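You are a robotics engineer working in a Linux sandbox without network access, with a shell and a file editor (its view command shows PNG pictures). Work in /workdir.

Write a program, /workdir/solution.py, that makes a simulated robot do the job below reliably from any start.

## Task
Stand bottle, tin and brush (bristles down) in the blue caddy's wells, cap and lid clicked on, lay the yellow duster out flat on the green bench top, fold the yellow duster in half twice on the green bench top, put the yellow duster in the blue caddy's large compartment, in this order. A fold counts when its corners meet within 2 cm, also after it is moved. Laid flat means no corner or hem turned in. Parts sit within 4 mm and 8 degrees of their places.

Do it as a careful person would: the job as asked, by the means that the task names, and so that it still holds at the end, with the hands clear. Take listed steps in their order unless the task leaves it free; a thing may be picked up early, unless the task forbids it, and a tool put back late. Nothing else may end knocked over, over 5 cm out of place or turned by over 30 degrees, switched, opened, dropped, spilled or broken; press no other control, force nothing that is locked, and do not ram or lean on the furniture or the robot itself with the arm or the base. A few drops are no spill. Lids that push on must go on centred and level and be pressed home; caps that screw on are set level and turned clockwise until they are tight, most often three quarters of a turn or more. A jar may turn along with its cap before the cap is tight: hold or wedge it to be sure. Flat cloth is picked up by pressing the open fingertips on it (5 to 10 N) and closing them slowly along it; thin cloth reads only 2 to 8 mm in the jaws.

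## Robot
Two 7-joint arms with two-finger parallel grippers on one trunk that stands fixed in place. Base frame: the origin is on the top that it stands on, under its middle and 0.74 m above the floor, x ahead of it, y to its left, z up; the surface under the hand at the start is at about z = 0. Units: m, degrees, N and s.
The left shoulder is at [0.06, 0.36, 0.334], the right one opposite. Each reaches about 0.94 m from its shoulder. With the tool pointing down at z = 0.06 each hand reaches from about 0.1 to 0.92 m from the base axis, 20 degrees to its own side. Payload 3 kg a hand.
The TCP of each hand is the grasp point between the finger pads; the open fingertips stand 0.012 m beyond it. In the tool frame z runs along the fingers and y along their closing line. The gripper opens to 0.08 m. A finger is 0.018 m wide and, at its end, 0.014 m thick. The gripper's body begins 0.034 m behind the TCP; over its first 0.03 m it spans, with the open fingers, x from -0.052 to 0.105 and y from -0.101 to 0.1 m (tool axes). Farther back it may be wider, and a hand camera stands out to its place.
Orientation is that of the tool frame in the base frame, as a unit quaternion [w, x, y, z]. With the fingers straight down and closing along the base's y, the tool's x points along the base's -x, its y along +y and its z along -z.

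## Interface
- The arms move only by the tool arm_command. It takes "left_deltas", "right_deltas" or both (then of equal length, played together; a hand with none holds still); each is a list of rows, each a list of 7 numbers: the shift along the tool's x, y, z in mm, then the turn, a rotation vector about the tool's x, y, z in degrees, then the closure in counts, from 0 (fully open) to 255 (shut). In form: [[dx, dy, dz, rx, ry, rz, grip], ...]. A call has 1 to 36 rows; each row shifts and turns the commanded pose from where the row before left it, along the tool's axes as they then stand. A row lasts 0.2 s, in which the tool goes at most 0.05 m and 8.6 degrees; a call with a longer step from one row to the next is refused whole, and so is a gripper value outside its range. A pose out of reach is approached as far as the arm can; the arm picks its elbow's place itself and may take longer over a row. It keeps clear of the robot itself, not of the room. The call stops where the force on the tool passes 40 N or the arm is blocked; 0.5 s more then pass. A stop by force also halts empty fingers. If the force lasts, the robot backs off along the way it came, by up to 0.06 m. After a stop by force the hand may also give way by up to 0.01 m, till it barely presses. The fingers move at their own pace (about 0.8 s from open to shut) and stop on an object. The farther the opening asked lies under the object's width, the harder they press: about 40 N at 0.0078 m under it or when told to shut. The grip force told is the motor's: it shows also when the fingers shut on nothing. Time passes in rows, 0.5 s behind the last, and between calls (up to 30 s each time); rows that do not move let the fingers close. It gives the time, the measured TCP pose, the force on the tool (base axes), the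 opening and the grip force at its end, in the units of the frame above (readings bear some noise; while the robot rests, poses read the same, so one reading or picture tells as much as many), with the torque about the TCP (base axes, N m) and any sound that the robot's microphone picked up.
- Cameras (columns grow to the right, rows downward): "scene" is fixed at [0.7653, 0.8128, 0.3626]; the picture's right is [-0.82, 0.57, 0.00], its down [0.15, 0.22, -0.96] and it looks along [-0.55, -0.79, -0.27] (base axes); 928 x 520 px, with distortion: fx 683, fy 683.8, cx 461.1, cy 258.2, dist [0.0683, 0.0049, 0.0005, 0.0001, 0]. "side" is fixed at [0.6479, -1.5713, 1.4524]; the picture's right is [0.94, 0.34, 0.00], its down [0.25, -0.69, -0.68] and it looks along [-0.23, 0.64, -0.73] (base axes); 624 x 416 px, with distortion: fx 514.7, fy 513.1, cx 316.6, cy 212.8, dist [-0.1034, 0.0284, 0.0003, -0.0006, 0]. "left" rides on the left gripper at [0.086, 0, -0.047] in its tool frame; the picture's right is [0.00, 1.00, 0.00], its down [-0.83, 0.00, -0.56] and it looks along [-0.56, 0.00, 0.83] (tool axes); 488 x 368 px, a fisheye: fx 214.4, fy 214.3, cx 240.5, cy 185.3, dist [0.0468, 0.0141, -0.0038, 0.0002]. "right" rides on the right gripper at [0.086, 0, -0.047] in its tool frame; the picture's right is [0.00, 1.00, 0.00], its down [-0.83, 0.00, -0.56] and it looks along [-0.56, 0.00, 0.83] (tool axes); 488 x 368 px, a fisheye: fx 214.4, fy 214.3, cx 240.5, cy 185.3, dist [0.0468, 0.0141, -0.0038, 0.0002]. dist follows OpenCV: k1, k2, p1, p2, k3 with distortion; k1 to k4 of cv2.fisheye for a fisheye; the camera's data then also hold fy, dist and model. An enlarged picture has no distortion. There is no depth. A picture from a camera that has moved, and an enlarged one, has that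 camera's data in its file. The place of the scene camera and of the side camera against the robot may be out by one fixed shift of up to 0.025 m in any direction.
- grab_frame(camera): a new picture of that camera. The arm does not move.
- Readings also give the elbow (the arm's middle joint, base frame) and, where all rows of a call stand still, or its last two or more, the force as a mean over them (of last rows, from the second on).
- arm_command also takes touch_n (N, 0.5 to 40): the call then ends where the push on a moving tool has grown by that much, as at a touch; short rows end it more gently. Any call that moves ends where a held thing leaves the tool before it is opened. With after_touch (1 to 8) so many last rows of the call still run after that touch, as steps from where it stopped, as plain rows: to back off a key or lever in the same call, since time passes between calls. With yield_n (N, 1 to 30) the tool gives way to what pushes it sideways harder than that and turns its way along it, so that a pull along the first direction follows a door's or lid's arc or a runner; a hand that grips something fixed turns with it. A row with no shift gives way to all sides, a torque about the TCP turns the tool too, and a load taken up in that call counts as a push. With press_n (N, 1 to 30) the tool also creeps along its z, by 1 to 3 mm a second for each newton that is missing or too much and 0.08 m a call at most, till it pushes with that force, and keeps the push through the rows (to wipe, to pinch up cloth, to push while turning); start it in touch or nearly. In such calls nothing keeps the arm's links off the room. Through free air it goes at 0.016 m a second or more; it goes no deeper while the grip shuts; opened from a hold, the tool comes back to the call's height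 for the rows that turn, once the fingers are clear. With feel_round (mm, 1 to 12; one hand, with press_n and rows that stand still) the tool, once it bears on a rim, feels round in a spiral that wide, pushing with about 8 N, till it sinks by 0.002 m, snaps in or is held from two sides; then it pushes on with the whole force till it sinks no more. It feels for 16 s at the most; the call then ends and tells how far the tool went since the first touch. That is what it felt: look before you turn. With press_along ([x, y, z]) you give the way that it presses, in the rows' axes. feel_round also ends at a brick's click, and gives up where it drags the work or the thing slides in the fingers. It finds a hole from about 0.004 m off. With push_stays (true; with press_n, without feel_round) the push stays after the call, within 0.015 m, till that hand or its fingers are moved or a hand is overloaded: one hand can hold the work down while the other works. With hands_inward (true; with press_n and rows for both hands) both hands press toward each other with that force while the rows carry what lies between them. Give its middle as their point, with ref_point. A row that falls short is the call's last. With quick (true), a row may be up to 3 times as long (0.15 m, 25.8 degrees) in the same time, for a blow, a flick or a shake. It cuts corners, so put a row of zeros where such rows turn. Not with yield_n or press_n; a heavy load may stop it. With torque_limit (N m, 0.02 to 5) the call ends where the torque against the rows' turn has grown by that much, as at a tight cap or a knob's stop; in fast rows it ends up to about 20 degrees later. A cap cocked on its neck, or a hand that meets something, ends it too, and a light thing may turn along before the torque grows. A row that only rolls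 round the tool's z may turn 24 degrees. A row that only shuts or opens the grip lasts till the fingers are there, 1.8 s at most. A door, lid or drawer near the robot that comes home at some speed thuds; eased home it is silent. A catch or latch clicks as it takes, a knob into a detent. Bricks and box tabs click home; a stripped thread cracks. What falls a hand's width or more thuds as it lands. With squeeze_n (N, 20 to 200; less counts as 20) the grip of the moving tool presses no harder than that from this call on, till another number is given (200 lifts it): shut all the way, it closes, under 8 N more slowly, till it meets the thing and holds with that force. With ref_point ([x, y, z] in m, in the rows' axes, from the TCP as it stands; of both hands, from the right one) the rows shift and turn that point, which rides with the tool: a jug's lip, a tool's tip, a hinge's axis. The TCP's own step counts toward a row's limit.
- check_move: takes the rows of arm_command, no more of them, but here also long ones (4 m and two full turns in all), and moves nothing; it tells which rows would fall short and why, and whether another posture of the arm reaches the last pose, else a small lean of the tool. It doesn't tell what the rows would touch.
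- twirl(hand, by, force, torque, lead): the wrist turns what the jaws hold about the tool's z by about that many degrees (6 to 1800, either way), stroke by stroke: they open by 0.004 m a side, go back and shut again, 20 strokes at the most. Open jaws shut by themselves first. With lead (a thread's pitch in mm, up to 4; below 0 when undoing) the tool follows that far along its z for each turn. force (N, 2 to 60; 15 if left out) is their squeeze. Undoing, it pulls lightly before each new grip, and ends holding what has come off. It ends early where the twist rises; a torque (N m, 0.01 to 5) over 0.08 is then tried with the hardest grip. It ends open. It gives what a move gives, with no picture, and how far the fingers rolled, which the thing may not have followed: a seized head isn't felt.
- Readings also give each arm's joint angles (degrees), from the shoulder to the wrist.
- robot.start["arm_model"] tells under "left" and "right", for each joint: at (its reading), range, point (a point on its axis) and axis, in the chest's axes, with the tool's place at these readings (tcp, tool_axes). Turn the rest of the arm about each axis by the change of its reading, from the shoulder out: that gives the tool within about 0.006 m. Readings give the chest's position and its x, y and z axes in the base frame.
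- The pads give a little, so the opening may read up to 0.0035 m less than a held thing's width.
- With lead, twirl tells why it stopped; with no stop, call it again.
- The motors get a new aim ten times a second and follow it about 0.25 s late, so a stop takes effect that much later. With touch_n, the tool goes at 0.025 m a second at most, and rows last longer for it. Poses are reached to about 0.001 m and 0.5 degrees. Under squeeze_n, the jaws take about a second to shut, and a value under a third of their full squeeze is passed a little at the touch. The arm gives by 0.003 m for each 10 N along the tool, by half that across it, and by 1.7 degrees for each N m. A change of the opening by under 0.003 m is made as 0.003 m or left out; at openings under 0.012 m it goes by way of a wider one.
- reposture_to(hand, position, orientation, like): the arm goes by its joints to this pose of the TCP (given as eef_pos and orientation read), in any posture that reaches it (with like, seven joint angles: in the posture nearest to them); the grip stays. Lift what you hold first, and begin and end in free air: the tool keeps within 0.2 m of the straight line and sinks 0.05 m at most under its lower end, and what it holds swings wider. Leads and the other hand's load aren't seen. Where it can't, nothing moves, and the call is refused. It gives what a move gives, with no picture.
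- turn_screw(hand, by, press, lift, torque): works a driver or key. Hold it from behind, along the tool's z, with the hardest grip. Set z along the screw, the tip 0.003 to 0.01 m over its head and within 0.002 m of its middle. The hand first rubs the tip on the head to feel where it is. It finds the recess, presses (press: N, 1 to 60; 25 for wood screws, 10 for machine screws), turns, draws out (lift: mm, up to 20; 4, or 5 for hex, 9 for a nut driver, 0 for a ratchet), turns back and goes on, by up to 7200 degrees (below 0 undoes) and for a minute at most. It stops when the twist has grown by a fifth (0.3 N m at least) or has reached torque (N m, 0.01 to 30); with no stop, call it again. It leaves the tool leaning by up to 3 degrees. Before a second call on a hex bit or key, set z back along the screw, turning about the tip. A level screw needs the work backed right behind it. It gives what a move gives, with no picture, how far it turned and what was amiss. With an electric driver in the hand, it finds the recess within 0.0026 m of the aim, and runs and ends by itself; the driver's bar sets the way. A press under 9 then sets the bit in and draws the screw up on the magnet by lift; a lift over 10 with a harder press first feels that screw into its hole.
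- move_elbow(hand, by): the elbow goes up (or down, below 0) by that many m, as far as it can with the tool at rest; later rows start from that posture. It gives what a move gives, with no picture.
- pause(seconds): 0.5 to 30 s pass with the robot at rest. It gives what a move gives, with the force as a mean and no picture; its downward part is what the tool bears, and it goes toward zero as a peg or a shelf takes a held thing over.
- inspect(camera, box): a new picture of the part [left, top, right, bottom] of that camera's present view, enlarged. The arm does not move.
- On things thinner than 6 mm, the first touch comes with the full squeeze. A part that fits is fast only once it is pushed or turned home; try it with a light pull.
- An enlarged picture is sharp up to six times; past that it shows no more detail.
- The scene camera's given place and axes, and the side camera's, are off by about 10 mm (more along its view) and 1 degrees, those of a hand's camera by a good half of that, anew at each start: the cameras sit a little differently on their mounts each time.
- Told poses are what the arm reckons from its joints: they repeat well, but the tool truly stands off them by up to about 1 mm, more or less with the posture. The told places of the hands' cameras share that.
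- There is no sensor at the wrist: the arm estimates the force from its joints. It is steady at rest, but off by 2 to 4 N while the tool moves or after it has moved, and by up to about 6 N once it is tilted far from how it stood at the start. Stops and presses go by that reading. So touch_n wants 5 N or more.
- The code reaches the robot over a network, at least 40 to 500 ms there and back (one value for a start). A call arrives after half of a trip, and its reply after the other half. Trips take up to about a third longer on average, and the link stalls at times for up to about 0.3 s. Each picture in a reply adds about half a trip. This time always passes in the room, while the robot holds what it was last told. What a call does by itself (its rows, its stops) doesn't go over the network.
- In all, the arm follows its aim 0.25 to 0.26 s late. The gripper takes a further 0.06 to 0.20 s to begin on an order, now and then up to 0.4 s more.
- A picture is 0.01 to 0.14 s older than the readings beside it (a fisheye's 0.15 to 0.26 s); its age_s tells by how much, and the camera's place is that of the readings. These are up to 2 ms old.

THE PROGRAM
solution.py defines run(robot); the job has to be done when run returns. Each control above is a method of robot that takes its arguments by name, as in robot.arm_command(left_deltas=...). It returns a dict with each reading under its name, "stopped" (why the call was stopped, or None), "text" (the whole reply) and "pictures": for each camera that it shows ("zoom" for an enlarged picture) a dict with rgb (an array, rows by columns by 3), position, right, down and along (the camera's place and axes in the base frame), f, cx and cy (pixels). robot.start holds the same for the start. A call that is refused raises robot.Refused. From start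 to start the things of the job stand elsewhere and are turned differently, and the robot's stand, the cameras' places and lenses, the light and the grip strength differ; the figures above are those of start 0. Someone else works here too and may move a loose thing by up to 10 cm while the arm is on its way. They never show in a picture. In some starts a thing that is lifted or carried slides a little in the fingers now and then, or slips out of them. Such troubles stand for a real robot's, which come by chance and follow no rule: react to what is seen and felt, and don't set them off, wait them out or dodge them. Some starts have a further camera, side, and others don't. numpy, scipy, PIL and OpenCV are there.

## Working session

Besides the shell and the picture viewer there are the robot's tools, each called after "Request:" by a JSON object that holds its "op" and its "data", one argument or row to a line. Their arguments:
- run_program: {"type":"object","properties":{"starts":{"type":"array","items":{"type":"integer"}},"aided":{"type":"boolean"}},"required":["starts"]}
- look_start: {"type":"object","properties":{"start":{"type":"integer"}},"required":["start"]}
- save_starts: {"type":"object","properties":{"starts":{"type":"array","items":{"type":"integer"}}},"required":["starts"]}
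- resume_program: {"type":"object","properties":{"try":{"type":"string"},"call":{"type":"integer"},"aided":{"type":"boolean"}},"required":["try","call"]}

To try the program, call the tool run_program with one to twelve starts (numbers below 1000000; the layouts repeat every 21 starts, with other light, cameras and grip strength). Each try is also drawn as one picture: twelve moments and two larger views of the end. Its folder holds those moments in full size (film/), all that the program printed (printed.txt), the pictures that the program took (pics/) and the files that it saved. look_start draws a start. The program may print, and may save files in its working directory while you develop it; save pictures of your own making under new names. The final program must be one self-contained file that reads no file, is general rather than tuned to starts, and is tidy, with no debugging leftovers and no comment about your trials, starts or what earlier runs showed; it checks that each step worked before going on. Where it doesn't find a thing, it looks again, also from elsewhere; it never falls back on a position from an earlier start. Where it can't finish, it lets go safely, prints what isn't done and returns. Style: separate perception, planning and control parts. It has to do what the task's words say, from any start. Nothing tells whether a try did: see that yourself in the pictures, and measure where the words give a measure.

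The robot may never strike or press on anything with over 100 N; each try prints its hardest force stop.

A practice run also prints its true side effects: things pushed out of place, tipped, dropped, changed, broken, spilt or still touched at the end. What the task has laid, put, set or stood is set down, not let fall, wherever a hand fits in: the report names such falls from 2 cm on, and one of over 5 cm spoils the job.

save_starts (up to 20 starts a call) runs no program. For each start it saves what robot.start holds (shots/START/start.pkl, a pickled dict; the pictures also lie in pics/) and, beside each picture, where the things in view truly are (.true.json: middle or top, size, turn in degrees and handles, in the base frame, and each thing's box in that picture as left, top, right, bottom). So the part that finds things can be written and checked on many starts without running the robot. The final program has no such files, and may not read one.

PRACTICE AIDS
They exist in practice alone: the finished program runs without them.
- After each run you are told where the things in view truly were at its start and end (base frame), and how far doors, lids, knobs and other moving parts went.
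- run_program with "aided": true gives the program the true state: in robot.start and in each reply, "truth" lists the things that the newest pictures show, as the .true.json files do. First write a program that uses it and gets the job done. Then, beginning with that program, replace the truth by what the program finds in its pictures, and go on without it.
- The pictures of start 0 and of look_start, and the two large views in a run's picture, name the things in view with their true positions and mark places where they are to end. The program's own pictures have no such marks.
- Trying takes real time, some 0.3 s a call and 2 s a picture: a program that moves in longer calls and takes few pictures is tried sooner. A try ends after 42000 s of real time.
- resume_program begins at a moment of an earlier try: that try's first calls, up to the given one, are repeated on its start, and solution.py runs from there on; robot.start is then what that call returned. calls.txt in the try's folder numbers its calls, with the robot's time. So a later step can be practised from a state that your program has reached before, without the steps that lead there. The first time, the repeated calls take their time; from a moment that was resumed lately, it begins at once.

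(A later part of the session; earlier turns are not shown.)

```bash
cd /workdir && cat src/b_see.py | head -520
```

```text
# ======================================================================================
# Perception
# ======================================================================================

class Picture:
    """A hand camera's picture and its place.  `mount` is the error of the told place:
    a shift and a rotation vector in the camera's own axes."""

    def __init__(self, data, mount, cast=(0.0, 0.0)):
        self.rgb = cv2.GaussianBlur(np.asarray(data['rgb'], np.float32), (0, 0), 0.9)
        self.told_origin = TO_BENCH @ data['position']
        self.told_axes = TO_BENCH @ np.column_stack([data['right'], data['down'], data['along']])
        self.focal = np.array([data['f'], data.get('fy', data['f'])])
        self.centre = np.array([data['cx'], data['cy']])
        self.bend = np.array([*data['dist'][::-1], 1.0]) if data.get('model') == 'fisheye' else None
        self.cast = np.array(cast)
        self.remount(mount)

    def remount(self, mount):
        self.origin = self.told_origin + self.told_axes @ mount[:3]
        self.axes = self.told_axes @ Rotation.from_rotvec(mount[3:]).as_matrix()

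    def project(self, points):
        local = (points - self.origin) @ self.axes
        flat, depth = local[..., :2], local[..., 2:]
        if self.bend is None:
            return self.centre + self.focal * flat / np.maximum(depth, 1e-4)
        angle = np.arctan2(length(flat)[..., None], depth)
        return self.centre + self.focal * unit(flat) * angle * np.polyval(self.bend, angle ** 2)

    def rays(self, pixels):
        flat = (pixels - self.centre) / self.focal
        if self.bend is None:
            return unit(np.column_stack([flat, np.ones(len(flat))])) @ self.axes.T
        angles = np.linspace(0, 1.5, 300)
        angle = np.interp(length(flat), angles * np.polyval(self.bend, angles ** 2), angles)
        return np.column_stack([unit(flat) * np.sin(angle)[:, None], np.cos(angle)]) @ self.axes.T

    def spot(self, pixels, z):
        """Where the rays of pixels meet a level plane."""
        rays = self.rays(pixels)
        return self.origin + rays * (z - self.origin[2]) / np.minimum(rays[:, 2:], -0.05)

    def pixel(self, point):
        """The size of a pixel at a point."""
        return length(point - self.origin) / self.focal[0]

    def shows(self, pixels):
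        return ((pixels > 2) & (pixels < np.array(self.rgb.shape[1::-1]) - 3)).all(axis=-1)

    def sample(self, pixels):
        pixels = np.clip(pixels, -9999, 9999).astype(np.float32)
        return cv2.remap(self.rgb, pixels[..., 0], pixels[..., 1], cv2.INTER_LINEAR)

    def top_view(self, area, z, cell):
        """The picture laid on a level plane: rows run along v, columns along u."""
        u, v = np.meshgrid(np.arange(area[0], area[1], cell), np.arange(area[2], area[3], cell))
        return self.sample(self.project(np.dstack([u, v, np.full_like(u, z)])))

    def mask(self, colour, rgb=None):
        rgb = self.rgb if rgb is None else rgb
        red, blue = np.moveaxis(tint(rgb) - self.cast, -1, 0)
        mask = COLOURS[colour](red, blue)
        if colour == 'cream':                # glare bleaches it
            mask |= (rgb[..., :2].min(axis=-1) > 240) & (rgb[..., 2] < rgb[..., 1] - 9)
        return mask.astype(np.uint8)


def tint(rgb):
    """Log of red and of blue over green, which shade hardly changes."""
    logs = np.log(rgb + 6.0)
    return logs[..., [0, 2]] - logs[..., [1]]


# Tints relative to that of the green bench top, which takes the camera's colour cast out.
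COLOURS = {
    'green': lambda red, blue: (np.abs(red) < 0.15) & (np.abs(blue) < 0.12),
    'blue': lambda red, blue: (blue > 0.28) & (red < 0.2),
    'teal': lambda red, blue: (blue - red > 0.13) & (blue > 0.07) & (blue < 0.31) & (blue - red > 1.6 * blue - 0.15),
    'red': lambda red, blue: (red > 0.55) & (blue > 0.0),
    'wood': lambda red, blue: (red > 0.38) & (red < 0.8) & (blue > -0.38) & (blue < -0.05),
    'cream': lambda red, blue: (red > 0.26) & (red < 0.43) & (blue > -0.09) & (blue < 0.055),
    'yellow': lambda red, blue: (red > 0.28) & (red < 0.75) & (blue < -0.22),
}


def bench_tint(picture):
    """The commonest greenish tint on the bench top."""
    tints = tint(picture.top_view(BENCH, 0.0, 0.005)).reshape(-1, 2)
    return np.median(tints[(tints[:, 0] < -0.1) & (tints[:, 1] < 0.0)], axis=0)


def blobs(mask, smallest):
    mask = cv2.morphologyEx(mask, cv2.MORPH_OPEN, np.ones((3, 3), np.uint8))
    contours, _ = cv2.findContours(mask, cv2.RETR_EXTERNAL, cv2.CHAIN_APPROX_NONE)
    contours = sorted(contours, key=cv2.contourArea, reverse=True)
    return [c[:, 0].astype(float) for c in contours if cv2.contourArea(c) >= smallest]


def solve(residuals, start, tolerance, rounds=3):
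    """Gauss-Newton least squares that discounts residuals beyond the tolerance."""
    values = np.array(start, float)
    for _ in range(rounds):
        now = residuals(values)
        slopes = np.column_stack([residuals(values + step) - now for step in 1e-5 * np.eye(len(values))]) / 1e-5
        weights = 1 / np.sqrt(1 + (now / tolerance) ** 2)
        values -= np.linalg.lstsq(slopes * weights[:, None], now * weights, rcond=1e-6)[0]
    return values


# ---- the caddy, which also serves to calibrate the camera's mount

def caddy_edges():
    """Points on the caddy's edges, their level outward normals, and whether they are on a well."""
    def box(half, count):
        ends = corners(*half, 0.0)
        share = np.linspace(0.12, 0.88, count)[:, None]
        sides = [(a, b) for a, b in zip(ends, np.roll(ends, -1, axis=0))]
        return (np.vstack([a + share * (b - a) for a, b in sides]),
                np.repeat([unit(a + b) for a, b in sides], count, axis=0))

    def circle(radius):
        return ring(radius, 0.0, 48), ring(1.0, 0.0, 48)

    rims = [(box(CADDY_HALF, 24), (0, 0, 0.0228), 1, False)]
    for name, outer, inner, z in (('bottle', circle(0.0240), circle(0.0175), 0.0261),
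                                  ('tin', circle(0.0299), circle(0.0246), 0.0179)):
        rims += [(outer, (*PARTS[name].well, z), 1, True), (inner, (*PARTS[name].well, z), -1, True)]
    rims.append((box((0.0356, 0.0116), 8), (*PARTS['brush'].well, 0.0183), -1, True))
    return (np.vstack([points + middle for (points, _), middle, _, _ in rims]),
            np.vstack([side * normals for (_, normals), _, side, _ in rims]),
            np.concatenate([np.full(len(points), well) for (points, _), _, _, well in rims]))


CADDY_POINTS, CADDY_NORMALS, CADDY_ON_WELL = caddy_edges()


def find_caddy(picture):
    """The caddy's rough place, from its blue outline and the dark wells at one end."""
    cell = 0.002
    for outline in blobs(picture.mask('blue', picture.top_view(BENCH, CADDY_RIM, cell)), 0.03 / cell ** 2):
        middle, size, angle = cv2.minAreaRect((outline * cell + BENCH[::2]).astype(np.float32))
        if np.abs(np.sort(size) / 2 - CADDY_HALF).max() < 0.018:
            yaw = angle if size[0] < size[1] else angle + 90
            places = [Place(*middle, 0.0, wrap(yaw + flip)) for flip in (0, 180)]
            return min(places, key=lambda place: picture.mask('blue', picture.sample(
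                picture.project(place.carry(CADDY_POINTS[CADDY_ON_WELL]))[None])).sum())
    return None


def match_caddy(picture, place, reach):
    """Looks for each caddy edge within reach of where it should be.  Returns the function
    that gives, for any place of the caddy, how far the edges that were found lie from it."""
    points, normals = place.carry(CADDY_POINTS), CADDY_NORMALS @ place.axes.T
    pixels = picture.project(points)
    along = unit(picture.project(points + 1e-4 * np.cross(normals, UP)) - pixels)
    across = along @ [[0, -1], [1, 0]]
    scale = ((picture.project(points + 1e-4 * normals) - pixels) * across).sum(axis=1) / 1e-4
    across, scale = across * np.sign(scale)[:, None], np.abs(scale)

    facing = (unit(picture.origin - points) * normals).sum(axis=1)
    to_green, to_blue, to_dark = (0, 0.7, -0.7), (-0.4, 0, 0.9), (-0.58, -0.58, -0.58)
    change = np.where(CADDY_ON_WELL[:, None], np.where(facing[:, None] < 0, to_blue, to_dark), to_green)
    share = np.linspace(-1, 1, 61)
    lines = pixels[:, None] + across[:, None] * (np.maximum(reach * scale, 2.5)[:, None] * share)[..., None]
    rise = sum(picture.sample(lines + (side * along + 0.7 * across)[:, None])
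               - picture.sample(lines + (side * along - 0.7 * across)[:, None]) for side in (-1.5, 0, 1.5)) / 3
    strength = (rise * change[:, None]).sum(axis=2)
    best = np.argmax(strength * np.exp(-0.5 * share ** 2), axis=1)
    rows = np.arange(len(best))
    found = ((strength[rows, best] > 2.5) & (np.abs(share[best]) < 0.95) & picture.shows(lines).all(axis=1)
             & ((facing < -0.1) | ((facing > 0.1) & CADDY_ON_WELL)))
    if reach > 0.004:
        found &= ~CADDY_ON_WELL
    edges, across = lines[rows, best][found], across[found]
    metres = picture.pixel(points[found])
    return lambda at: ((picture.project(at.carry(CADDY_POINTS[found])) - edges) * across).sum(axis=1) * metres


def calibrate(pictures, caddy):
    """Fits the camera's mount and the caddy's place to pictures from several sides."""
    values = np.array([0, 0, 0, 0, 0, 0, caddy.u, caddy.v, caddy.yaw])

    def apply(fit):
        for picture in pictures:
            picture.remount(fit[:6])
        return Place(fit[6], fit[7], 0.0, fit[8])

    for reach in (0.02, 0.01, 0.005, 0.002, 0.0015, 0.001):
        matches = [match_caddy(picture, apply(values), reach) for picture in pictures]

        def residuals(fit):
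            place = apply(fit)
            return np.concatenate([match(place) for match in matches] + [0.02 * fit[:3], 0.02 * fit[3:6]])
        values = solve(residuals, values, 0.3 * reach)
    return values[:6], apply(values), np.median(np.abs(residuals(values)))


def track_caddy(picture, caddy):
    """The caddy's place as this picture shows it, or None if it isn't about where it was."""
    best, most = None, 50
    for reaches in ((0.003, 0.002, 0.001), (0.015, 0.007, 0.003, 0.002, 0.001)):
        values = np.array(caddy[:4])
        for reach in reaches:
            match = match_caddy(picture, Place(*values), reach)
            values = solve(lambda fit: np.r_[match(Place(*fit)), 10 * fit[2], 0.0005 * (fit[3] - caddy.yaw)],
                           values, 0.15 * reach)
        place = Place(values[0], values[1], 0.0, values[3])
        misses = np.abs(match(place))
        hits = (misses < max(0.0003, 0.5 * picture.pixel(place.point))).sum()
        if hits > max(most, 0.55 * len(misses)):
            best, most = place, hits
    return best


# ---- the parts

Sighting = namedtuple('Sighting', 'place misfit')
DIRECTIONS = heading(np.arange(0, 360, 5))


def patch_misfit(picture, outline, name):
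    """Returns the function that gives, for any place of a part, how far each point of a blob's outline
    lies outside the part's coloured patch, and by how much the patch is wider than the blob."""
    rays = picture.rays(outline[::len(outline) // 60 + 1])
    sight = unit(rays.mean(axis=0))
    side = unit(np.cross(sight, picture.axes[:, 0]))
    frame = np.column_stack([side, np.cross(sight, side), sight])

    def spread(vectors):
        local = vectors @ frame
        return (local[:, :2] / local[:, 2:]) @ DIRECTIONS

    seen = spread(rays) + 1 / picture.focal[0]

    def misfit(place):
        patch = place.carry(PARTS[name].patch) - picture.origin
        extents, distance = spread(patch), length(patch.mean(axis=0))
        outside = (seen - extents.max(axis=0)).max(axis=1)
        wider = np.ptp(extents, axis=0) - np.ptp(seen, axis=0)
        if name == 'bottle':
            for end, outward in zip(np.split(np.arange(len(patch)), 2), (-1, 1)):
                if outward * patch[end[0]] @ place.up < 0:
                    outside = np.maximum(outside, -(seen - extents[end].max(axis=0)).max(axis=1))
            facing = ((PARTS[name].patch * [1, 1, 0]) @ place.axes.T * patch).sum(axis=1) < 0
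            wider = np.ptp(extents[facing if facing.any() else slice(None)], axis=0) - np.ptp(seen, axis=0)
            wider -= np.clip(wider, 0, 0.004 / distance)
        return outside * distance, wider * distance

    return misfit


def fit_part(picture, outline, name, posture):
    """Fits a part, resting as `posture` says, to a blob: its place on the bench and its turn."""
    middle = posture.carry(PARTS[name].patch).mean(axis=0)
    if name == 'bottle':
        axis = posture.up
        middle -= 0.012 * unit(np.cross(axis, np.cross(picture.rays(outline).mean(axis=0), axis)))
    spot = picture.spot(outline, middle[2]).mean(axis=0)
    place = posture._replace(u=posture.u + spot[0] - middle[0], v=posture.v + spot[1] - middle[1])
    free = ('u', 'v') if name != 'brush' and posture.upright else ('u', 'v', 'yaw')
    misfit = patch_misfit(picture, outline, name)
    values = [getattr(place, key) for key in free]
    for tolerance in (0.004, 0.0005):
        values = solve(lambda fit: misfit(place._replace(**dict(zip(free, fit))))[0], values, tolerance)
    place = place._replace(**dict(zip(free, values)))
    outside, wider = misfit(place)
    return Sighting(place, np.abs(outside).mean() + np.abs(wider).mean() / 4)


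def floor_under(picture, name, place, caddy):
    """The height of what a part rests on: the caddy's floor, the bare bench, or else the board."""
    if in_caddy(place.point, caddy):
        return CADDY_FLOOR
    hull = place.carry(PARTS[name].hull)
    foot = hull[hull[:, 2] < hull[:, 2].min() + 0.012]
    around = (foot + 0.006 * unit((foot - foot.mean(axis=0)) * [1, 1, 0])) * [1, 1, 0]
    outline = cv2.convexHull(picture.project(hull).astype(np.float32))
    pixels = [pixel for pixel in picture.project(around) if cv2.pointPolygonTest(outline, tuple(pixel), False) < 0]
    green = picture.mask('green', picture.sample(np.array([pixels]))).mean() if pixels else 1.0
    return 0.0 if green > 0.4 or in_caddy(place.point, caddy, 0.1) else BOARD_TOP


def flipped(name, place):
    """The other way for a part to have its coloured patch in the same place."""
    return Place(*2 * place.carry(PARTS[name].patch).mean(axis=0) - place.point, place.yaw, place.tilt, place.roll + 180)


def evenness(picture, name, place):
    """The darkest over the brightest spots on the top of a cap or a lid.  It is low where that end is the open one."""
    part = PARTS[name]
    face = np.array([ring(share * part.width / 2, part.height, 32) for share in (0.3, 0.6, 0.7, 0.8, 0.9)])
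    light = picture.sample(picture.project(place.carry(face))).max(axis=2)
    return np.percentile(light[1:-1], 10) / np.percentile(light, 90)


def right_way_round(picture, name, place):
    """Tells a part's top from its foot.  A cap or a lid is open at its foot.  Another part is above the
    bench and has its top up, or if it lies about level, it hides what is under its body."""
    part, ways = PARTS[name], (place, flipped(name, place))
    if part.host:
        facing, away = sorted(ways, key=lambda at: at.up @ (at.point - picture.origin))
        return facing if evenness(picture, name, facing) > 0.55 else away

    def doubt(at):
        body = at.carry(part.hull + 0.15 * (part.hull.mean(axis=0) - part.hull))
        colours = picture.sample(picture.project(body)[None])
        bared = (picture.mask('green', colours) | picture.mask('blue', colours)).mean()
        return body[:, 2].min() < -0.003, bared if abs(at.up[2]) < 0.35 else -at.up[2]

    return min(ways, key=doubt)


def explain_blob(picture, outline, name, caddy):
    """The likeliest way for a part to show as this blob: standing, in or on its well, or lying."""
    part, turns = PARTS[name], (0, 60, 120)

    def rest(posture):
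        place = fit_part(picture, outline, name, posture).place
        floor = floor_under(picture, name, place, caddy)
        return fit_part(picture, outline, name, place._replace(z=posture.z + floor))

    fits = [rest(Place(0, 0, 0, yaw)) for yaw in (turns if name == 'brush' else turns[:1])]
    if length(fits[0].place.point - seat_of(name, caddy).point) < 0.15:
        fits += [fit_part(picture, outline, name, Place(0, 0, z, caddy.yaw)) for z in (part.seat, part.mouth)]
    best = min(fits, key=lambda fit: fit.misfit)
    if name != 'lid' and best.misfit > 0.0003 + 0.5 * picture.pixel(best.place.point):
        on_side = dict(roll=90) if name == 'brush' else dict(tilt=90)
        lying = min((rest(Place(0, 0, part.width / 2, yaw, **on_side)) for yaw in turns), key=lambda fit: fit.misfit)
        if 1.5 * lying.misfit < best.misfit:
            best = lying
    return best if best.place.upright and not part.host else best._replace(place=right_way_round(picture, name, best.place))


def patches(picture, colour, known=()):
    """The outlines and the rough places of the blobs of a colour that are about the size of a part,
    leaving out what the known (name, place) pairs account for."""
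    mask = picture.mask(colour)
    for name, place in known:
        if PARTS[name].colour == colour:
            outline = cv2.convexHull(picture.project(place.carry(PARTS[name].patch)).astype(np.int32))
            cv2.fillConvexPoly(mask, outline, 0)
            cv2.polylines(mask, [outline], True, 0, 3 + int(0.003 / picture.pixel(place.point)))
    for outline in blobs(mask, 12):
        spot = picture.spot(outline, 0.03).mean(axis=0)
        size = 2 * cv2.minEnclosingCircle(outline.astype(np.float32))[1] * picture.pixel(spot)
        if on_bench(spot) and 0.012 < size < 0.13:
            yield outline, spot


def see_parts(picture, names, caddy):
    """The places of those of the named parts that a picture plainly shows."""
    seen = []
    for colour in {PARTS[name].colour for name in names}:
        rivals = [name for name in PARTS if PARTS[name].colour == colour]
        for outline, spot in patches(picture, colour):
            if picture.shows(outline).all() and np.ptp(outline, axis=0).max() * picture.pixel(spot) > 0.016:
                fits = {name: explain_blob(picture, outline, name, caddy) for name in rivals}
                name = min(fits, key=lambda name: fits[name].misfit)
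                place, misfit = fits[name]
                if name in names and misfit < 0.0012 + 0.6 * picture.pixel(spot) and is_plain(name, place, caddy):
                    seen.append((misfit, name, place))
    return {name: place for _, name, place in sorted(seen, reverse=True)}


def meeting_point(views):
    """Where the lines of sight to the blobs of (picture, outline) pairs come nearest, and how far each passes from it."""
    rays = [unit(picture.rays(outline).mean(axis=0)) for picture, outline in views]
    across = np.array([np.eye(3) - np.outer(ray, ray) for ray in rays])
    origins = np.array([picture.origin for picture, _ in views])
    point = np.linalg.lstsq(across.sum(axis=0), np.einsum('nij,nj->i', across, origins), rcond=1e-6)[0]
    return point, length(np.einsum('nij,nj->ni', across, point - origins))


def fit_askew(pictures, name, near, known):
    """The place of a part that may lean any way and be partly hidden, from pictures taken on several sides, or None."""
    part = PARTS[name]
    views = [(picture, outline) for picture in pictures for outline in islice(
        (outline for outline, spot in patches(picture, part.colour, known) if length(spot - near) < 0.05), 1)]
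    while len(views) > 1 and meeting_point(views)[1].max() > 0.012:
        del views[np.argmax(meeting_point(views)[1])]
    if len(views) < 2:
        return None
    misfits, middle = [patch_misfit(picture, outline, name) for picture, outline in views], meeting_point(views)[0]

    def fit_from(axes):
        def place_of(fit):
            turned = Rotation.from_rotvec(fit[3:]) * Rotation.from_matrix(axes)
            return Place(*middle + fit[:3] - turned.apply(part.patch.mean(axis=0)), *turned.as_euler('ZYX', degrees=True))

        def residuals(fit):
            place = place_of(fit)
            outside = np.concatenate([misfit(place)[0] for misfit in misfits])
            return np.r_[np.where(outside > 0, outside, outside / 2), 0.0005 * fit[3:]]

        values = np.zeros(6)
        for tolerance in (0.004, 0.001, 0.0004):
            values = solve(residuals, values, tolerance)
        return Sighting(place_of(values), np.minimum(np.abs(residuals(values)), 0.002).mean())

    leans = (0, 0), (45, 0), (-45, 0), (0, 45), (0, -45), (0, 90)
    best = min((fit_from(turn('ZYX', yaw, *lean)) for yaw in (0, 60, 120) for lean in leans), key=lambda fit: fit.misfit)
    return right_way_round(views[0][0], name, best.place) if best.misfit < 0.0008 else None


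# ---- the duster

Tip = namedtuple('Tip', 'point legs angle')             # legs: the outline's directions away from it
Quad = namedtuple('Quad', 'corners sides dent')         # dent: how far the outline strays from the sides


def duster_outline(picture, z):
    """The outline of the largest yellow blob on the bench, taken to lie at a height:
    anticlockwise, with a point to each millimetre."""
    for outline in blobs(picture.mask('yellow'), 150):
        points = picture.spot(outline, z)[::-1, :2]
        if on_bench(points.mean(axis=0)):
            points = (points + np.roll(points, 1, axis=0) + np.roll(points, -1, axis=0)) / 3
            points = points if cv2.contourArea(points.astype(np.float32), True) > 0 else points[::-1]
            way = np.cumsum(length(points - np.roll(points, 1, axis=0)))
            return np.column_stack([np.interp(np.arange(0, way[-1], 0.001), way, x, period=way[-1]) for x in points.T])
    return None


def middle_of(outline):
    moments = cv2.moments((1000 * outline).astype(np.float32))
    return np.array([moments['m10'], moments['m01']]) / moments['m00'] / 1000


def find_tips(outline):
    """The outline's sharp outward corners."""
    def ahead(steps):
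        return np.roll(outline, -steps, axis=0)

    legs = np.stack([unit(ahead(23) - ahead(6)), unit(ahead(-23) - ahead(-6))], axis=1)
    chords = unit(ahead(10) - outline), unit(ahead(-10) - outline)
    sharpness = np.where((left_of(chords[0]) * chords[1]).sum(axis=1) > 0, (chords[0] * chords[1]).sum(axis=1), -1)
    peaks = sharpness >= np.max([np.roll(sharpness, steps) for steps in range(-15, 16)], axis=0)
    angles = np.degrees(np.arccos(np.clip((legs[:, 0] * legs[:, 1]).sum(axis=1), -1, 1)))
    return [Tip(outline[i], legs[i], angles[i]) for i in np.flatnonzero(peaks & (sharpness > -0.65) & (angles < 112))]


def fit_quad(outline):
    """The outline's four outermost corners, anticlockwise from that toward -u and -v."""
    box = cv2.boxPoints(cv2.minAreaRect((1000 * outline).astype(np.float32)))
    along, across = unit(box[1] - box[0]), unit(box[2] - box[1])
    diagonals = np.array([-along - across, along - across, along + across, across - along])
    ends = outline[np.argmax(outline @ diagonals.T, axis=0)]
    ends = np.roll(ends, -np.argmin(ends.sum(axis=1)), axis=0)
    frame = (1000 * ends).astype(np.float32)
    dent = max(abs(cv2.pointPolygonTest(frame, tuple(1000 * point), True)) for point in outline[::3]) / 1000
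    return Quad(ends, length(np.roll(ends, -1, axis=0) - ends), dent)


def side_toward(quad, way):
    """The ends, anticlockwise, of the side that faces a bearing."""
    first = np.argmax(unit(np.roll(quad.corners, -1, axis=0) - quad.corners) @ left_of(heading(way)))
    return quad.corners[first], quad.corners[(first + 1) % 4]


def crossing(outline, point, inward, width=0.01):
    """Where a broad line through a point enters the outline, and where it leaves it."""
    aside = np.abs((outline - point) @ left_of(inward))
    depths = (outline - point)[aside < aside.min() + width] @ inward
    return point + depths.min() * inward, point + depths.max() * inward


def stagger(picture, outline, quad):
    """How far the top layer ends inside the twice folded duster's outline, near the loose corners.
    Its edge is the innermost place where shadow gives way to light."""
    closed, loose = side_toward(quad, 180)
    along, depths = unit(closed - loose), np.arange(0.002, 0.045, 0.0005)
    inward, found = -left_of(along), []
    for band in np.arange(0.010, 0.050, 0.001).reshape(5, -1):
        edges = np.array([crossing(outline, loose + way * along, inward, 0.001)[0] for way in band])
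        points = np.insert(edges[:, None] + depths[:, None] * inward, 2, 0.011, axis=2)
        light = np.log(picture.sample(picture.project(points))[..., :2].mean(axis=(0, 2)) + 6)
        found.append(depths[2:-2][light[4:] - light[:-4] > 0.055].max(initial=0.0))
    return np.median(found)


def duster_is_gone(picture, outline):
    """Whether bare bench now shows where the duster's border lay."""
    border = outline + 0.008 * left_of(unit(np.roll(outline, -5, axis=0) - np.roll(outline, 5, axis=0)))
    pixels = picture.project(np.column_stack([border, np.zeros(len(border))]))
    colours = picture.sample(pixels[picture.shows(pixels)][None]) if picture.shows(pixels).any() else None
    return colours is not None and picture.mask('green', colours).sum() > 0.4 * picture.mask('yellow', colours).sum()


def cloth_lies_at(picture, point, radius):
    """Whether the duster covers much of a spot on the bench."""
    spot = np.vstack([ring(share * radius, 0.002, 16) for share in (0.3, 0.7, 1.0)]) + np.append(point, 0)
    return picture.mask('yellow', picture.sample(picture.project(spot)[None])).mean() > 0.3
```

```bash
cd /workdir && cat src/c_plan.py
```

```text
# ======================================================================================
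# Planning
# ======================================================================================

def underside(x, y, z, step=0.006):
    """Points that fill a level rectangle."""
    xs, ys = (np.linspace(*span, int((span[1] - span[0]) / step) + 2) for span in (x, y))
    return np.array([(a, b, z) for a in xs for b in ys])


HAND_BODY = np.vstack([underside((-0.026, 0.026), (-0.101, 0.101), -0.036),
                       underside((-0.033, 0.033), (-0.101, 0.101), -0.075, 0.02),
                       underside((-0.052, -0.026), (-0.02, 0.02), -0.034),
                       underside((-0.052, -0.05), (-0.02, 0.02), -0.07),
                       underside((0.072, 0.105), (-0.014, 0.014), -0.036),
                       underside((-0.05, 0.05), (-0.05, 0.05), -0.13, 0.025)])
FINGER = np.vstack([underside((-0.009, 0.009), (0.0, 0.014), 0.012), underside((-0.011, 0.011), (0.014, 0.026), -0.02)])


def hand_points(pose):
    finger = FINGER + [0, pose.gap / 2, 0]
    return pose.point + np.vstack([HAND_BODY, finger, finger * [1, -1, 1]]) @ pose.axes.T


class Relief:
    """A height map of the things on the bench, each grown sideways by a margin."""
    CELL = 0.002
    CORNER = np.array([BENCH[0] - 0.2, BENCH[2] - 0.2])

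    def __init__(self, solids, margin):
        self.heights = np.zeros((600, 800), np.float32)
        levels = [(z, points[points[:, 2] > z - 0.002]) for points in solids for z in np.unique(points[:, 2].round(3))]
        for z, points in sorted(levels, key=lambda level: level[0]):
            outline = cv2.convexHull(self.cells(points).astype(np.int32))
            cv2.fillConvexPoly(self.heights, outline, float(z))
            cv2.polylines(self.heights, [outline], True, float(z), int(2 * margin / self.CELL) + 1)

    def cells(self, points):
        return np.clip(np.round((points[:, :2] - self.CORNER) / self.CELL).astype(int), 0, (799, 599))

    def room(self, points):
        """By how much points could sink before one of them meets something."""
        column, row = self.cells(points).T
        return (points[:, 2] - self.heights[row, column]).min()


class Scene:
    """What was last seen on the bench."""

    def __init__(self, shoulders):
        self.shoulders, self.shoulder = shoulders, shoulders['right']
        self.columns = [(point[:2], 0.07) for point in shoulders.values()] + [(np.zeros(2), 0.05)]
        self.caddy, self.duster, self.parts = None, None, {}

    def relief(self, margin, without=None, hollow=False):
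        solids = [place.carry(PARTS[name].hull) for name, place in self.parts.items() if name != without]
        solids += [self.caddy.carry(piece) for piece in (CADDY_PIECES if hollow else [corners(*CADDY_HALF, CADDY_RIM)])]
        solids += [] if self.duster is None else [self.duster]
        return Relief(solids, margin)

    def camera_is_clear(self, pose):
        """Whether the hand's camera keeps off the arms' bases and the post between them."""
        camera = (pose.point + pose.axes @ (0.09, 0, -0.05))[:2]
        return all(length(camera - middle) > radius + 0.02 for middle, radius in self.columns)

    def crowding(self, point, hand):
        """By how much a hand is too near to the robot's own parts, or to the bench's edge."""
        gaps = [length(hand[::4, :2] - middle).min() - radius - 0.015 for middle, radius in self.columns]
        gaps += [length((point - self.shoulder)[:2]) - 0.31, 0.0 if on_bench(point, 0.05) else -0.05]
        return -sum(min(gap, 0.0) for gap in gaps)

    def easy_yaw(self, point):
        """The middle of the right hand's range of yaw at a point."""
        return wrap(bearing(point - self.shoulder), 60) + 45


Hold = namedtuple('Hold', 'shift axes')     # a held part's frame in the hand's
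PLAY = 0.016                                # by how much the jaws open wider than a part
RIGHTING = 45                               # the most that the hand leans to stand a part up


def hold_of(pose, place):
    return Hold((place.point - pose.point) @ pose.axes, pose.axes.T @ place.axes)


def held_points(name, hold, pose):
    return pose.point + (hold.shift + PARTS[name].hull @ hold.axes.T) @ pose.axes.T


def tip_drop(pitch):
    """How far the fingertips reach below the grasp point."""
    return 0.012 * np.cos(np.radians(pitch)) + 0.009 * abs(np.sin(np.radians(pitch)))


def grasp_of(name, place, yaw, pitch):
    """The pose, with about that yaw, that takes an upright part."""
    part = PARTS[name]
    yaw = wrap(place.yaw, yaw, 180) if name == 'brush' else yaw
    return Pose(place.u, place.v, place.z + part.grip, yaw, pitch, 0, part.width + PLAY)


def grasps(name, scene):
    """Poses that take a part, the best first."""
    return filter(scene.camera_is_clear, (upright_grasps if scene.parts[name].upright else askew_grasps)(name, scene))


def upright_grasps(name, scene):
    """Poses that take an upright part without touching its neighbours, the easiest first."""
    place, relief = scene.parts[name], scene.relief(0.003, name)
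    turns = (0, 90, -90) if name == 'brush' else (0, -25, 25, -55, 55, -85, 85, -115, -150)
    poses = dict.fromkeys(grasp_of(name, place, scene.easy_yaw(place.point) + turn_by, pitch)
                          for turn_by in turns for pitch in (-15, -21, 0, 15))
    return (pose for pose in poses if relief.room(hand_points(pose)) > 0.0)


def bite(name, line):
    """How jaws that close along a line, given in a part's own axes, meet the part: how far they
    are from square to it, its width between them, and the heights at which they can take it."""
    part, (x, y, z) = PARTS[name], np.abs(line)
    if name == 'brush':
        ways = [(x, 0.070, (0.025,)), (y, part.width, (0.025,)), (z, part.height, (0.017,))]
    elif name == 'bottle':
        ways = [(np.hypot(x, y), part.width, (part.grip, 0.035))]
    else:
        ways = [(np.hypot(x, y), part.width, (0.7 * part.height, 0.3 * part.height)), (z, part.height, (part.height / 2,))]
    square, width, heights = max(ways)
    return np.degrees(np.arccos(min(square, 1.0))), width, heights


def askew_grasps(name, scene):
    """Poses that take a part however it leans or lies.  The best have the jaws square to it, as deep
    as the things around it let them go, and the hand leaning over its top, ready to stand it up."""
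    place, easy = scene.parts[name], scene.easy_yaw(scene.parts[name].point)
    for_fingers, for_body = scene.relief(0.001, name, hollow=True), scene.relief(0.003, hollow=True)

    def options(yaw):
        for pitch, roll in product((-15, 0, 15, 30, RIGHTING), (0, -15, 15, -30, 30)):
            pose = Pose(0.0, 0.0, 0.0, yaw, pitch, roll)
            slant, width, heights = bite(name, pose.axes[:, 1] @ place.axes)
            if slant > (25 if width < 0.06 else 8):
                continue
            pose = pose.but(gap=width + PLAY)
            cost = slant / 3 + abs(roll) / 15 + abs(yaw - easy) / 90 + max(angle_between(-pose.axes[:, 2], place.up), 15) / 6
            body, fingers = np.split(hand_points(pose), [len(HAND_BODY)])
            for height, aside, back in product(heights, (0.0, -0.005, 0.005), (0.0, 0.004, 0.008)):
                point = place.carry([0, 0, height]) + pose.axes @ (aside, 0, -back)
                room = min(for_body.room(body + point) - 0.002, for_fingers.room(fingers + point) - 0.001, 0.0)
                yield cost + 250 * (abs(aside) + back) + 0.3 * heights.index(height) - 3000 * room, pose.shifted(*point)

    best = (min(options(easy + turn_by), default=None) for turn_by in range(-150, 151, 10))
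    return [pose for _, pose in sorted(filter(None, best))]


def setting_of(name, hold, target, *attitude):
    """The pose with this yaw, pitch and roll that rests a held part at a target, with the jaws shut."""
    pose = Pose(0.0, 0.0, 0.0, *attitude, 0.0)
    return pose.shifted(*(target.point - pose.axes @ hold.shift)[:2], target.z - held_points(name, hold, pose)[:, 2].min())


def body_points(pose):
    return pose.point + HAND_BODY @ pose.axes.T


def resting_lean(name, hold, target):
    """The hand's pitch and roll at which a part that is held askew, once let go, comes to rest
    as the target leans, or else standing, lying or upside down, whichever is first in reach."""
    tilts = {lean: angle_between(Pose(0, 0, 0, 0, *lean).axes @ hold.axes[:, 2], UP)
             for lean in product(range(-RIGHTING, RIGHTING + 1, 3), (0, -30, 30))
             if body_points(setting_of(name, hold, target, 0, *lean))[:, 2].min() > 0.005}
    tipping = bearing((PARTS[name].height, PARTS[name].width))
    for goal, slack in ((0, 0.8 * tipping), (90, 0.6 * (90 - tipping)), (180, 0)) if target.upright else ((target.tilt, 0),):
        lean = min(tilts, key=lambda lean: abs(tilts[lean] - goal) + abs(lean[0]) / 30 + 0.7 * abs(lean[1]))
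        if abs(tilts[lean] - goal) < slack:
            break
    return lean


def settings(name, scene, grasp, target):
    """Poses that set a part, taken at `grasp`, down at a target; those with room for the hand and with the
    least turning first.  A part that has to be laid down is laid so that the hand can stand it up next."""
    place, easy, relief = scene.parts[name], scene.easy_yaw(target.point), scene.relief(0.006, name, hollow=True)
    hold = hold_of(grasp, place)
    lean = (grasp.pitch, 0.0) if place.upright else resting_lean(name, hold, target)
    top = Pose(0, 0, 0, 0, *lean).axes @ hold.axes[:, 2]
    if not target.upright:
        yaws = [wrap(target.yaw - bearing(top), easy)]
    elif name == 'brush' and place.upright:
        yaws = [wrap(grasp.yaw - place.yaw + target.yaw + flip, easy) for flip in (0, 180)]
    else:
        yaws = [grasp.yaw] + [wrap(target.yaw + yaw, easy) for yaw in range(0, 360, 15)]

    def cost(pose):
        poses, turning = [pose], abs(pose.yaw - grasp.yaw)
        if abs(top[2]) < 0.6:
            yaw = wrap(pose.yaw + bearing(top), easy)
            poses.append(Pose(*target.point[:2] + 0.7 * PARTS[name].height * heading(yaw), 0.025, yaw, RIGHTING))
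            turning += 3 * max(abs(yaw - easy) - 70, 0)
        return turning - 1e5 * sum(min(0.0, relief.room(body_points(pose)) - 0.009) for pose in poses)

    return sorted((setting_of(name, hold, target, yaw, *lean) for yaw in yaws if abs(yaw - easy) < 140), key=cost)


def carry_route(name, scene, hold, width, start, end):
    """The route that carries a part lowest over the bench while the arm keeps well off the robot."""
    relief = scene.relief(0.012, name)
    relief.heights[relief.heights > 0] += 0.01
    side = np.cross(UP, unit((end.point - start.point) * [1, 1, 0]))
    share = np.linspace(0, 1, int(length(end.point - start.point) / 0.03) + 4)
    swerves = np.linspace(-0.18, 0.18, 25)
    bends = 6 * (swerves[:, None] - swerves) ** 2 + (np.abs(swerves[:, None] - swerves) > 0.035)
    totals, stations, choices = np.where(np.abs(swerves) < 1e-6, 0.0, 1e3), [], []
    for done in share:
        pose = Pose(0.0, 0.0, 0.0, *(np.interp(done, (0.2, 0.95), ends) for ends in zip(start[3:6], end[3:6])), 0.0)
        hand = hand_points(pose.but(gap=width))
        load = np.vstack([hand, held_points(name, hold, pose)])
        points = (start.point + done * (end.point - start.point) + np.outer(swerves, side)) * [1, 1, 0]
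        needs = np.array([0.014 - relief.room(load + point) for point in points])
        costs = needs + [4 * scene.crowding(point, hand + point) for point in points]
        stations.append([pose.but(u=u, v=v, z=z) for (u, v, _), z in zip(points, needs)])
        choices.append((totals + bends).argmin(axis=1))
        totals = costs + ((totals + bends).min(axis=1) if done else totals)
    lane, route = len(swerves) // 2, []
    for station, choice in zip(stations[::-1], choices[::-1]):
        route.insert(0, station[lane])
        lane = choice[lane]
    needs = np.array([pose.z for pose in route])
    needs[[0, -1]] = np.maximum(needs[[0, -1]], (start.z, end.z))
    apart = np.abs(np.arange(len(needs))[:, None] - np.arange(len(needs)))
    heights = (needs - 0.015 * np.maximum(apart - 1, 0)).max(axis=1)
    return [pose.but(z=z) for pose, z in zip(route, heights)] + [end]


def thumb_on(name, seat, setting):
    """The pose that rests the shut fingertips on the middle of a seated part."""
    tip = setting.axes @ (-0.009 * np.sign(setting.pitch), 0, 0.012)
    return setting.shifted(*seat.carry([0, 0, PARTS[name].height]) - tip - setting.point)


def resting_places(name, scene, grasp, near):
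    """Bare spots of the bench with room for the hand all round, the nearest first.  The lid can't
    stand on its edge, so half way through turning it over it is leant against the caddy's wall."""
    if name == 'lid' and 90 < angle_between(-grasp.axes[:, 2], scene.parts[name].up) < 145:
        return [Place(*scene.caddy.carry([-CADDY_HALF[0] - 0.014, COMPARTMENT[1], 0]), scene.caddy.yaw, 113)]
    relief = scene.relief(0.004, name)
    spots = [np.array([u, v, 0.0]) for u in np.arange(0.1, 0.8, 0.03) for v in np.arange(-0.05, 0.38, 0.03)]
    free = [spot for spot in spots if length((spot - scene.shoulder)[:2]) > 0.33
            and relief.room(spot + lathe((0.02, 0.001), (0.06, 0.001), (0.1, 0.001), (0.125, 0.03))) > 0]
    return [Place(*spot, scene.caddy.yaw) for spot in sorted(free, key=lambda spot: length(spot - near))[:30:10]]


# ---- the duster

# A way to lay held cloth down.  end: where the hands' middle ends;  way: the bearing that they lead it along
# profile: from the hang on, how far short of the end they are, and how high;  lean: how far the fingers point back
Lay = namedtuple('Lay', 'end way profile lean')

WHOLE = ((0.29, 0.33), (0.28, 0.285), (0.235, 0.225), (0.10, 0.08), (0.037, 0.025), (0.0, 0.0165))
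HALVED = ((0.245, 0.17), (0.235, 0.156), (0.165, 0.137), (0.115, 0.124), (0.08, 0.104), (0.045, 0.07), (0.02, 0.035), (0.0, 0.027))
Lays = namedtuple('Lays', 'spot spreads fold')
TOWARD_LEFT = heading(135)

# Openings of the jaws that hold so many layers of the duster lightly.
FOUR_LAYERS, EIGHT_LAYERS = 0.0035, 0.009
# The second fold: how much of the strip's end the jaws gather, and the arc (share of the way, height) that they take.
GATHER = 0.036
ARC = ((0.02, 0.03), (0.11, 0.06), (0.29, 0.095), (0.5, 0.112), (0.72, 0.095), (0.9, 0.055), (1.0, 0.025))
# Stowing: how far short of its end the hand is, how high, and how far its fingers point ahead.  Pointing ahead
# keeps the bend at the jaws as it was in the pinch, so that the top layer is not drawn out.
OVER_WALL = ((0.22, 0.048, 33), (0.135, 0.05, 34), (0.06, 0.05, 29), (0.0, 0.042, 20), (0.0, 0.032, -5))


def plan_lays(caddy):
    """Where the duster is laid at each step: on clear bench beside the caddy, in both hands' reach."""
    spot = np.array([np.clip(caddy.carry(corners(*CADDY_HALF, 0))[:, 0].min() - 0.19, 0.24, 0.32), 0.26])
    crease = np.array([spot[0], np.clip(caddy.carry([*COMPARTMENT, 0])[1] + 0.05, 0.32, 0.385)])
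    return Lays(spot, (Lay(spot + (0, 0.135), 90, WHOLE, 0), Lay(spot - (0, 0.135), -90, WHOLE, 0)),
                Lay(crease, 90, HALVED, 25))


def wrist_bend(pose, shoulder):
    """About how far the wrist is bent at a pose on the bench.  A straight wrist misreads forces."""
    away, lean = (pose.point - shoulder)[:2], np.degrees(pose.axes[:2, 2])
    return np.hypot(max(112 * (length(away) - 0.35) - 1.4 * lean @ unit(away), 0), lean @ left_of(unit(away)))


def hands_are_clear(poses):
    return len(poses) < 2 or cKDTree(hand_points(poses['left'])).query(hand_points(poses['right']))[0].min() > 0.010


def share_out(scene, *poses, hands=('right', 'left')):
    """Gives each pose to the hand on its side, leaning so that the wrists are bent and the hands
    keep apart, with the fingertips just off the cloth.  None if the hands would meet."""
    leans = []
    for hand, pose in zip(hands, sorted(poses, key=lambda pose: pose.point[:2] @ TOWARD_LEFT)):
        yaw = wrap(pose.yaw, 135 if hand == 'right' else -45)
        options = [pose.but(z=pose.z + tip_drop(pitch), yaw=yaw, pitch=pitch) for pitch in (0, 5, -5, 10, -10, 15, -15)]
        leans.append([(abs(option.pitch - 1) + 4 * max(0, 15 - wrist_bend(option, scene.shoulders[hand])), option)
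                      for option in options])
    choices = sorted(product(*leans), key=lambda choice: sum(cost for cost, _ in choice))
    return next(filter(hands_are_clear, (dict(zip(hands, [pose for _, pose in choice])) for choice in choices)), None)


def pinch_at(point, facing, gap, z=0.004):
    """A pinch whose jaws close across the direction that the back of the hand faces."""
    return Pose(point[0], point[1], z, bearing(facing), 0.0, 0.0, gap)


def tip_pinch(tip, toward, straight):
    """A narrow tip is taken across its width; a corner by the hem that leads toward the other hand,
    and a little way along it where that hem runs straight from hand to hand."""
    if tip.angle < 60:
        inward = unit(tip.legs.sum(axis=0))
        return pinch_at(tip.point + 0.015 * inward, inward, 0.06)
    hem, other = sorted(tip.legs, key=lambda leg: -leg @ toward)
    hem, inset = (unit(toward), 0.04) if straight else (hem, 0.013)
    inward = left_of(hem) * np.sign(left_of(hem) @ other)
    return pinch_at(tip.point + inset * hem + 0.012 * inward, hem, 0.05)


def spreading_grips(scene, outline, led):
    """Pinches to hang the duster from, each with the spacing for the hang: first the two ends of a
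    straight hem, then two tips that stick out of the heap, and last any one part that sticks out.
    What trailed when the duster was last led along the bench is likelier to be a hem than a crease."""
    middle, options = middle_of(outline), []
    if in_caddy(np.append(middle, 0), scene.caddy):
        yield share_out(scene, pinch_at(middle, heading(scene.caddy.yaw + 90), 0.05, 0.012)), 0.0
    for a, b in combinations(find_tips(outline), 2):
        span, lead = b.point - a.point, 150 * ((a.point + b.point) / 2 - middle) @ led
        in_line = min((a.legs @ unit(span)).max(), -(b.legs @ unit(span)).min()) > 0.95
        flaw = abs(a.angle - 90) + abs(b.angle - 90)
        if in_line and flaw < 30 and 0.85 < length(span) / DUSTER_SIDE < 1.05:
            options.append((flaw + lead + 0.4 * abs(wrap(bearing(span), 0, 180)), a, b, None))
        elif 0.1 < length(span) < 1.05 * DUSTER_SIDE:
            cost = sum(500 - 1000 * length(tip.point - middle) + 2 * max(0, tip.angle - 92) for tip in (a, b))
            options.append((cost + lead, a, b, 0.25))
    for _, a, b, spacing in sorted(options, key=lambda option: option[0]):
        grips = share_out(scene, *(tip_pinch(tip, other.point - tip.point, spacing is None) for tip, other in ((a, b), (b, a))))
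        if grips:
            yield grips, spacing
    for point in (outline[np.argmax(length(outline - middle))], outline[np.argmax(outline[:, 0])]):
        inward = unit(middle - point)
        yield share_out(scene, pinch_at(point + 0.02 * inward, inward, 0.06)), 0.0


def is_spread(quad):
    """Whether the duster lies open, though a hem may stand up or a corner be turned in."""
    return quad.sides.min() > 0.84 * DUSTER_SIDE and quad.dent < 0.02


def is_flat(quad):
    return quad.sides.min() > 0.953 * DUSTER_SIDE and quad.dent < 0.008


def lies_handy(quad, spot):
    """Whether the duster lies near a spot and about square to the bench."""
    return length(quad.corners.mean(axis=0) - spot) < 0.08 and abs(bearing(quad.corners[1] - quad.corners[0])) < 15


def is_folded(quad, times):
    """Whether the outline is that of the duster folded in half so many times, with no layer sticking out."""
    shares = np.array([1.0 if times == 1 else 0.5, 0.5] * 2)
    excess = quad.sides - shares * DUSTER_SIDE
    return quad.dent < 0.015 and excess.min() > -0.02 and (excess < (0.014, 0.007) * 2).all()


def in_compartment(outline, caddy):
    inside = (outline - caddy.point[:2]) @ caddy.axes[:2, :2] - COMPARTMENT
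    return (np.abs(inside).max(axis=0) < COMPARTMENT_HALF).all()


def skew(quad):
    """By how much the first diagonal is longer than the second."""
    return length(quad.corners[2] - quad.corners[0]) - length(quad.corners[3] - quad.corners[1])


def corner_strokes(scene, quad, strokes):
    """For each hand, where its shut fingertips rest on one of the given corners, and that corner's stroke."""
    plan = {}
    for corner, stroke in strokes.items():
        outward = unit(quad.corners[corner] - quad.corners[corner - 2])
        hand, point = 'left' if outward[0] < 0 else 'right', quad.corners[corner] - 0.035 * outward
        away, pitch = point - scene.shoulders[hand][:2], 5 if hand == 'left' else 15
        plan[hand] = Pose(*point, 0.004 + tip_drop(pitch), bearing(away), pitch, 0, 0.0), stroke
    return plan


def smoothing_strokes(scene, quad, led):
    """Strokes that draw the duster away from the hem that it was led by, so that this hem unrolls."""
    room = BENCH[3] + 0.005 - quad.corners[:, 1].max() if led[1] < 0 else np.inf
    stroke = -led * min(0.018 + DUSTER_SIDE - quad.sides.min(), 0.06, max(room, 0.01))
    return corner_strokes(scene, quad, {corner: stroke for corner in np.argsort(quad.corners @ led)[:2]})


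def squaring_strokes(scene, quad):
    """Strokes that stretch the shorter diagonal."""
    stretch = 0.001 + 0.45 * abs(skew(quad))
    return corner_strokes(scene, quad, {corner: stretch * unit(quad.corners[corner] - quad.corners[corner - 2])
                                        for corner in ((1, 3) if skew(quad) > 0 else (0, 2))})


def crease_grips(scene, quad, way):
    """Pinches at the middles of two opposite hems, which hang the duster folded in half.  The half that
    is laid underneath takes the longer way round the fold, so they are shifted toward the other half."""
    a, b = (np.mean(side_toward(quad, way + side), axis=0) - 0.003 * heading(way) for side in (-90, 90))
    along = unit(b - a)
    return share_out(scene, pinch_at(a + 0.021 * along, along, 0.04), pinch_at(b - 0.021 * along, -along, 0.04))


def edge_pinch(edge, inward, facing, depth, z):
    """A pinch with one finger on the cloth and the other, tilted down to the bench, just beside its edge."""
    gap = depth + 0.006
    pinch = pinch_at(edge + (depth - gap / 2) * inward, facing, gap, z)
    return pinch.but(roll=-2.7 * np.sign(left_of(facing) @ inward))


def strip_end(outline, ends, outward):
    """The two points of the once folded duster's end that lie just inside its hems and its crease,
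    given about where the corners of that end are."""
    points = []
    for corner, side, inset in zip(ends, (-1, 1), (0.020, 0.014)):
        near = outline[length(outline - corner) < max(0.04, 0.025 + length(outline - corner).min())]
        across = side * unit(ends[1] - ends[0])
        line = corner + (((near - corner) @ across).max() - inset) * across
        points.append(crossing(near, line, outward)[1])
    return np.array(points)


def end_grips(scene, outline, ends, along):
    """Pinches that gather both layers at the end of the once folded duster."""
    hems, crease = strip_end(outline, ends, -along)
    return share_out(scene, edge_pinch(hems, along, -left_of(along), GATHER, 0.006),
                     edge_pinch(crease, along, left_of(along), GATHER, 0.006))


def folding_paths(held, far_end):
    """The hands' arcs that bring the gathered end down on the far one.  It is led a little past,
    since the upper half falls back when the folded duster is drawn along."""
    across = unit(far_end[1] - far_end[0])
    span = (held['left'].point - held['right'].point)[:2]
    first = far_end[0] - (GATHER - 0.007) * left_of(across)
    goals, swing = {'right': first, 'left': first + length(span) * across}, bearing(across) - bearing(span)
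    return {hand: [pose.shifted(*share * (goals[hand] - pose.point[:2])).but(
                z=z, yaw=pose.yaw + share * swing, roll=(1 - share) * pose.roll) for share, z in ARC]
            for hand, pose in held.items()}


def ironing_path(pose, along):
    """From where a hand set the gathered end down: it opens to give the pleat room, then strokes and presses it flat."""
    opening = [pose.shifted(*gap / 2 * along).but(gap=gap) for gap in (0.015, 0.03, 0.045)]
    behind, on_end = (pose.shifted(*way * along).but(gap=0.0, z=tip_drop(pose.pitch)) for way in (-0.015, GATHER - 0.012))
    return [*opening, opening[-1].but(z=0.06), behind.but(z=0.06), behind.but(z=0.06), behind.shifted(dz=0.012),
            on_end.shifted(dz=0.011), *[on_end.shifted(dz=0.0025)] * 10, on_end.but(z=0.06)]


def bundle_grip(scene, outline, quad):
    """A pinch that gathers the twice folded duster's last crease, far from the loose corners, and the way that it sweeps."""
    hems, closed = side_toward(quad, 0)
    inward = left_of(unit(closed - hems))
    edge, _ = crossing(outline, closed - 0.034 * unit(closed - hems), inward)
    return share_out(scene, edge_pinch(edge, inward, closed - hems, 0.032, 0.009)), inward


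def stowing_path(held, caddy):
    """Draws the folded duster over the caddy's wall, keeping its loose corners on the ground as long as may be."""
    way, end = heading(caddy.yaw), caddy.carry([COMPARTMENT[0] + 0.060, COMPARTMENT[1] + 0.032, 0])[:2]
    to_go, yaw = (end - held.point[:2]) @ way, np.clip(held.yaw, caddy.yaw + 84, caddy.yaw + 92)
    rest = [Pose(*(end - short * way), z, yaw, 5, roll, held.gap) for short, z, roll in OVER_WALL if short < max(to_go - 0.01, 0.14)]
    first = held.shifted(*0.006 * way).but(z=0.026, roll=12)
    return [first, first.shifted(*(rest[0].point - first.point) / 3).but(z=0.034, roll=24), *rest]


def laying_paths(scene, held, spacing, lay):
    """The hands' paths up to the hang, and from there down to where the cloth lies."""
    across = wrap(lay.way + 90, 135, 180)
    points = np.array([held[hand].point[:2] for hand in held])
    span = held['left'].point - held['right'].point if len(held) == 2 else np.zeros(2)
    before = np.array([*points.mean(axis=0), wrap(bearing(span), 135), length(span[:2])])
    after = np.array([*(lay.end - lay.profile[0][0] * heading(lay.way)), across,
                      before[3] + 0.003 if spacing is None else spacing])
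    up, down = {}, {}
    for hand, pose in held.items():
        side, yaw = (0.5, across - 180) if hand == 'left' else (-0.5, across)
        pitch, roll = pose.pitch, lay.lean * np.sin(np.radians(lay.way - yaw))
        if lay.profile is WHOLE:
            last = pinch_at(lay.end + side * after[3] * heading(across), heading(yaw), 0.0)
            pitch = share_out(scene, last, hands=[hand])[hand].pitch
        up[hand] = [pose.but(z=0.06)]
        for done in (0.25, 0.5, 0.75, 1.0):
            u, v, angle, apart = before + done * (after - before)
            up[hand].append(Pose(*(np.array([u, v]) + side * apart * heading(angle)),
                                 np.interp(done, (0, 0.5), (0.06, lay.profile[0][1])), pose.yaw + done * (yaw - pose.yaw),
                                 *[np.interp(done, (0.25, 1), ends) for ends in ((pose.pitch, pitch), (0, roll))], 0.0))
        down[hand] = [up[hand][-1].shifted(*(lay.profile[0][0] - short) * heading(lay.way)).but(z=z)
                      for short, z in lay.profile[1:]]
    return up, down
```

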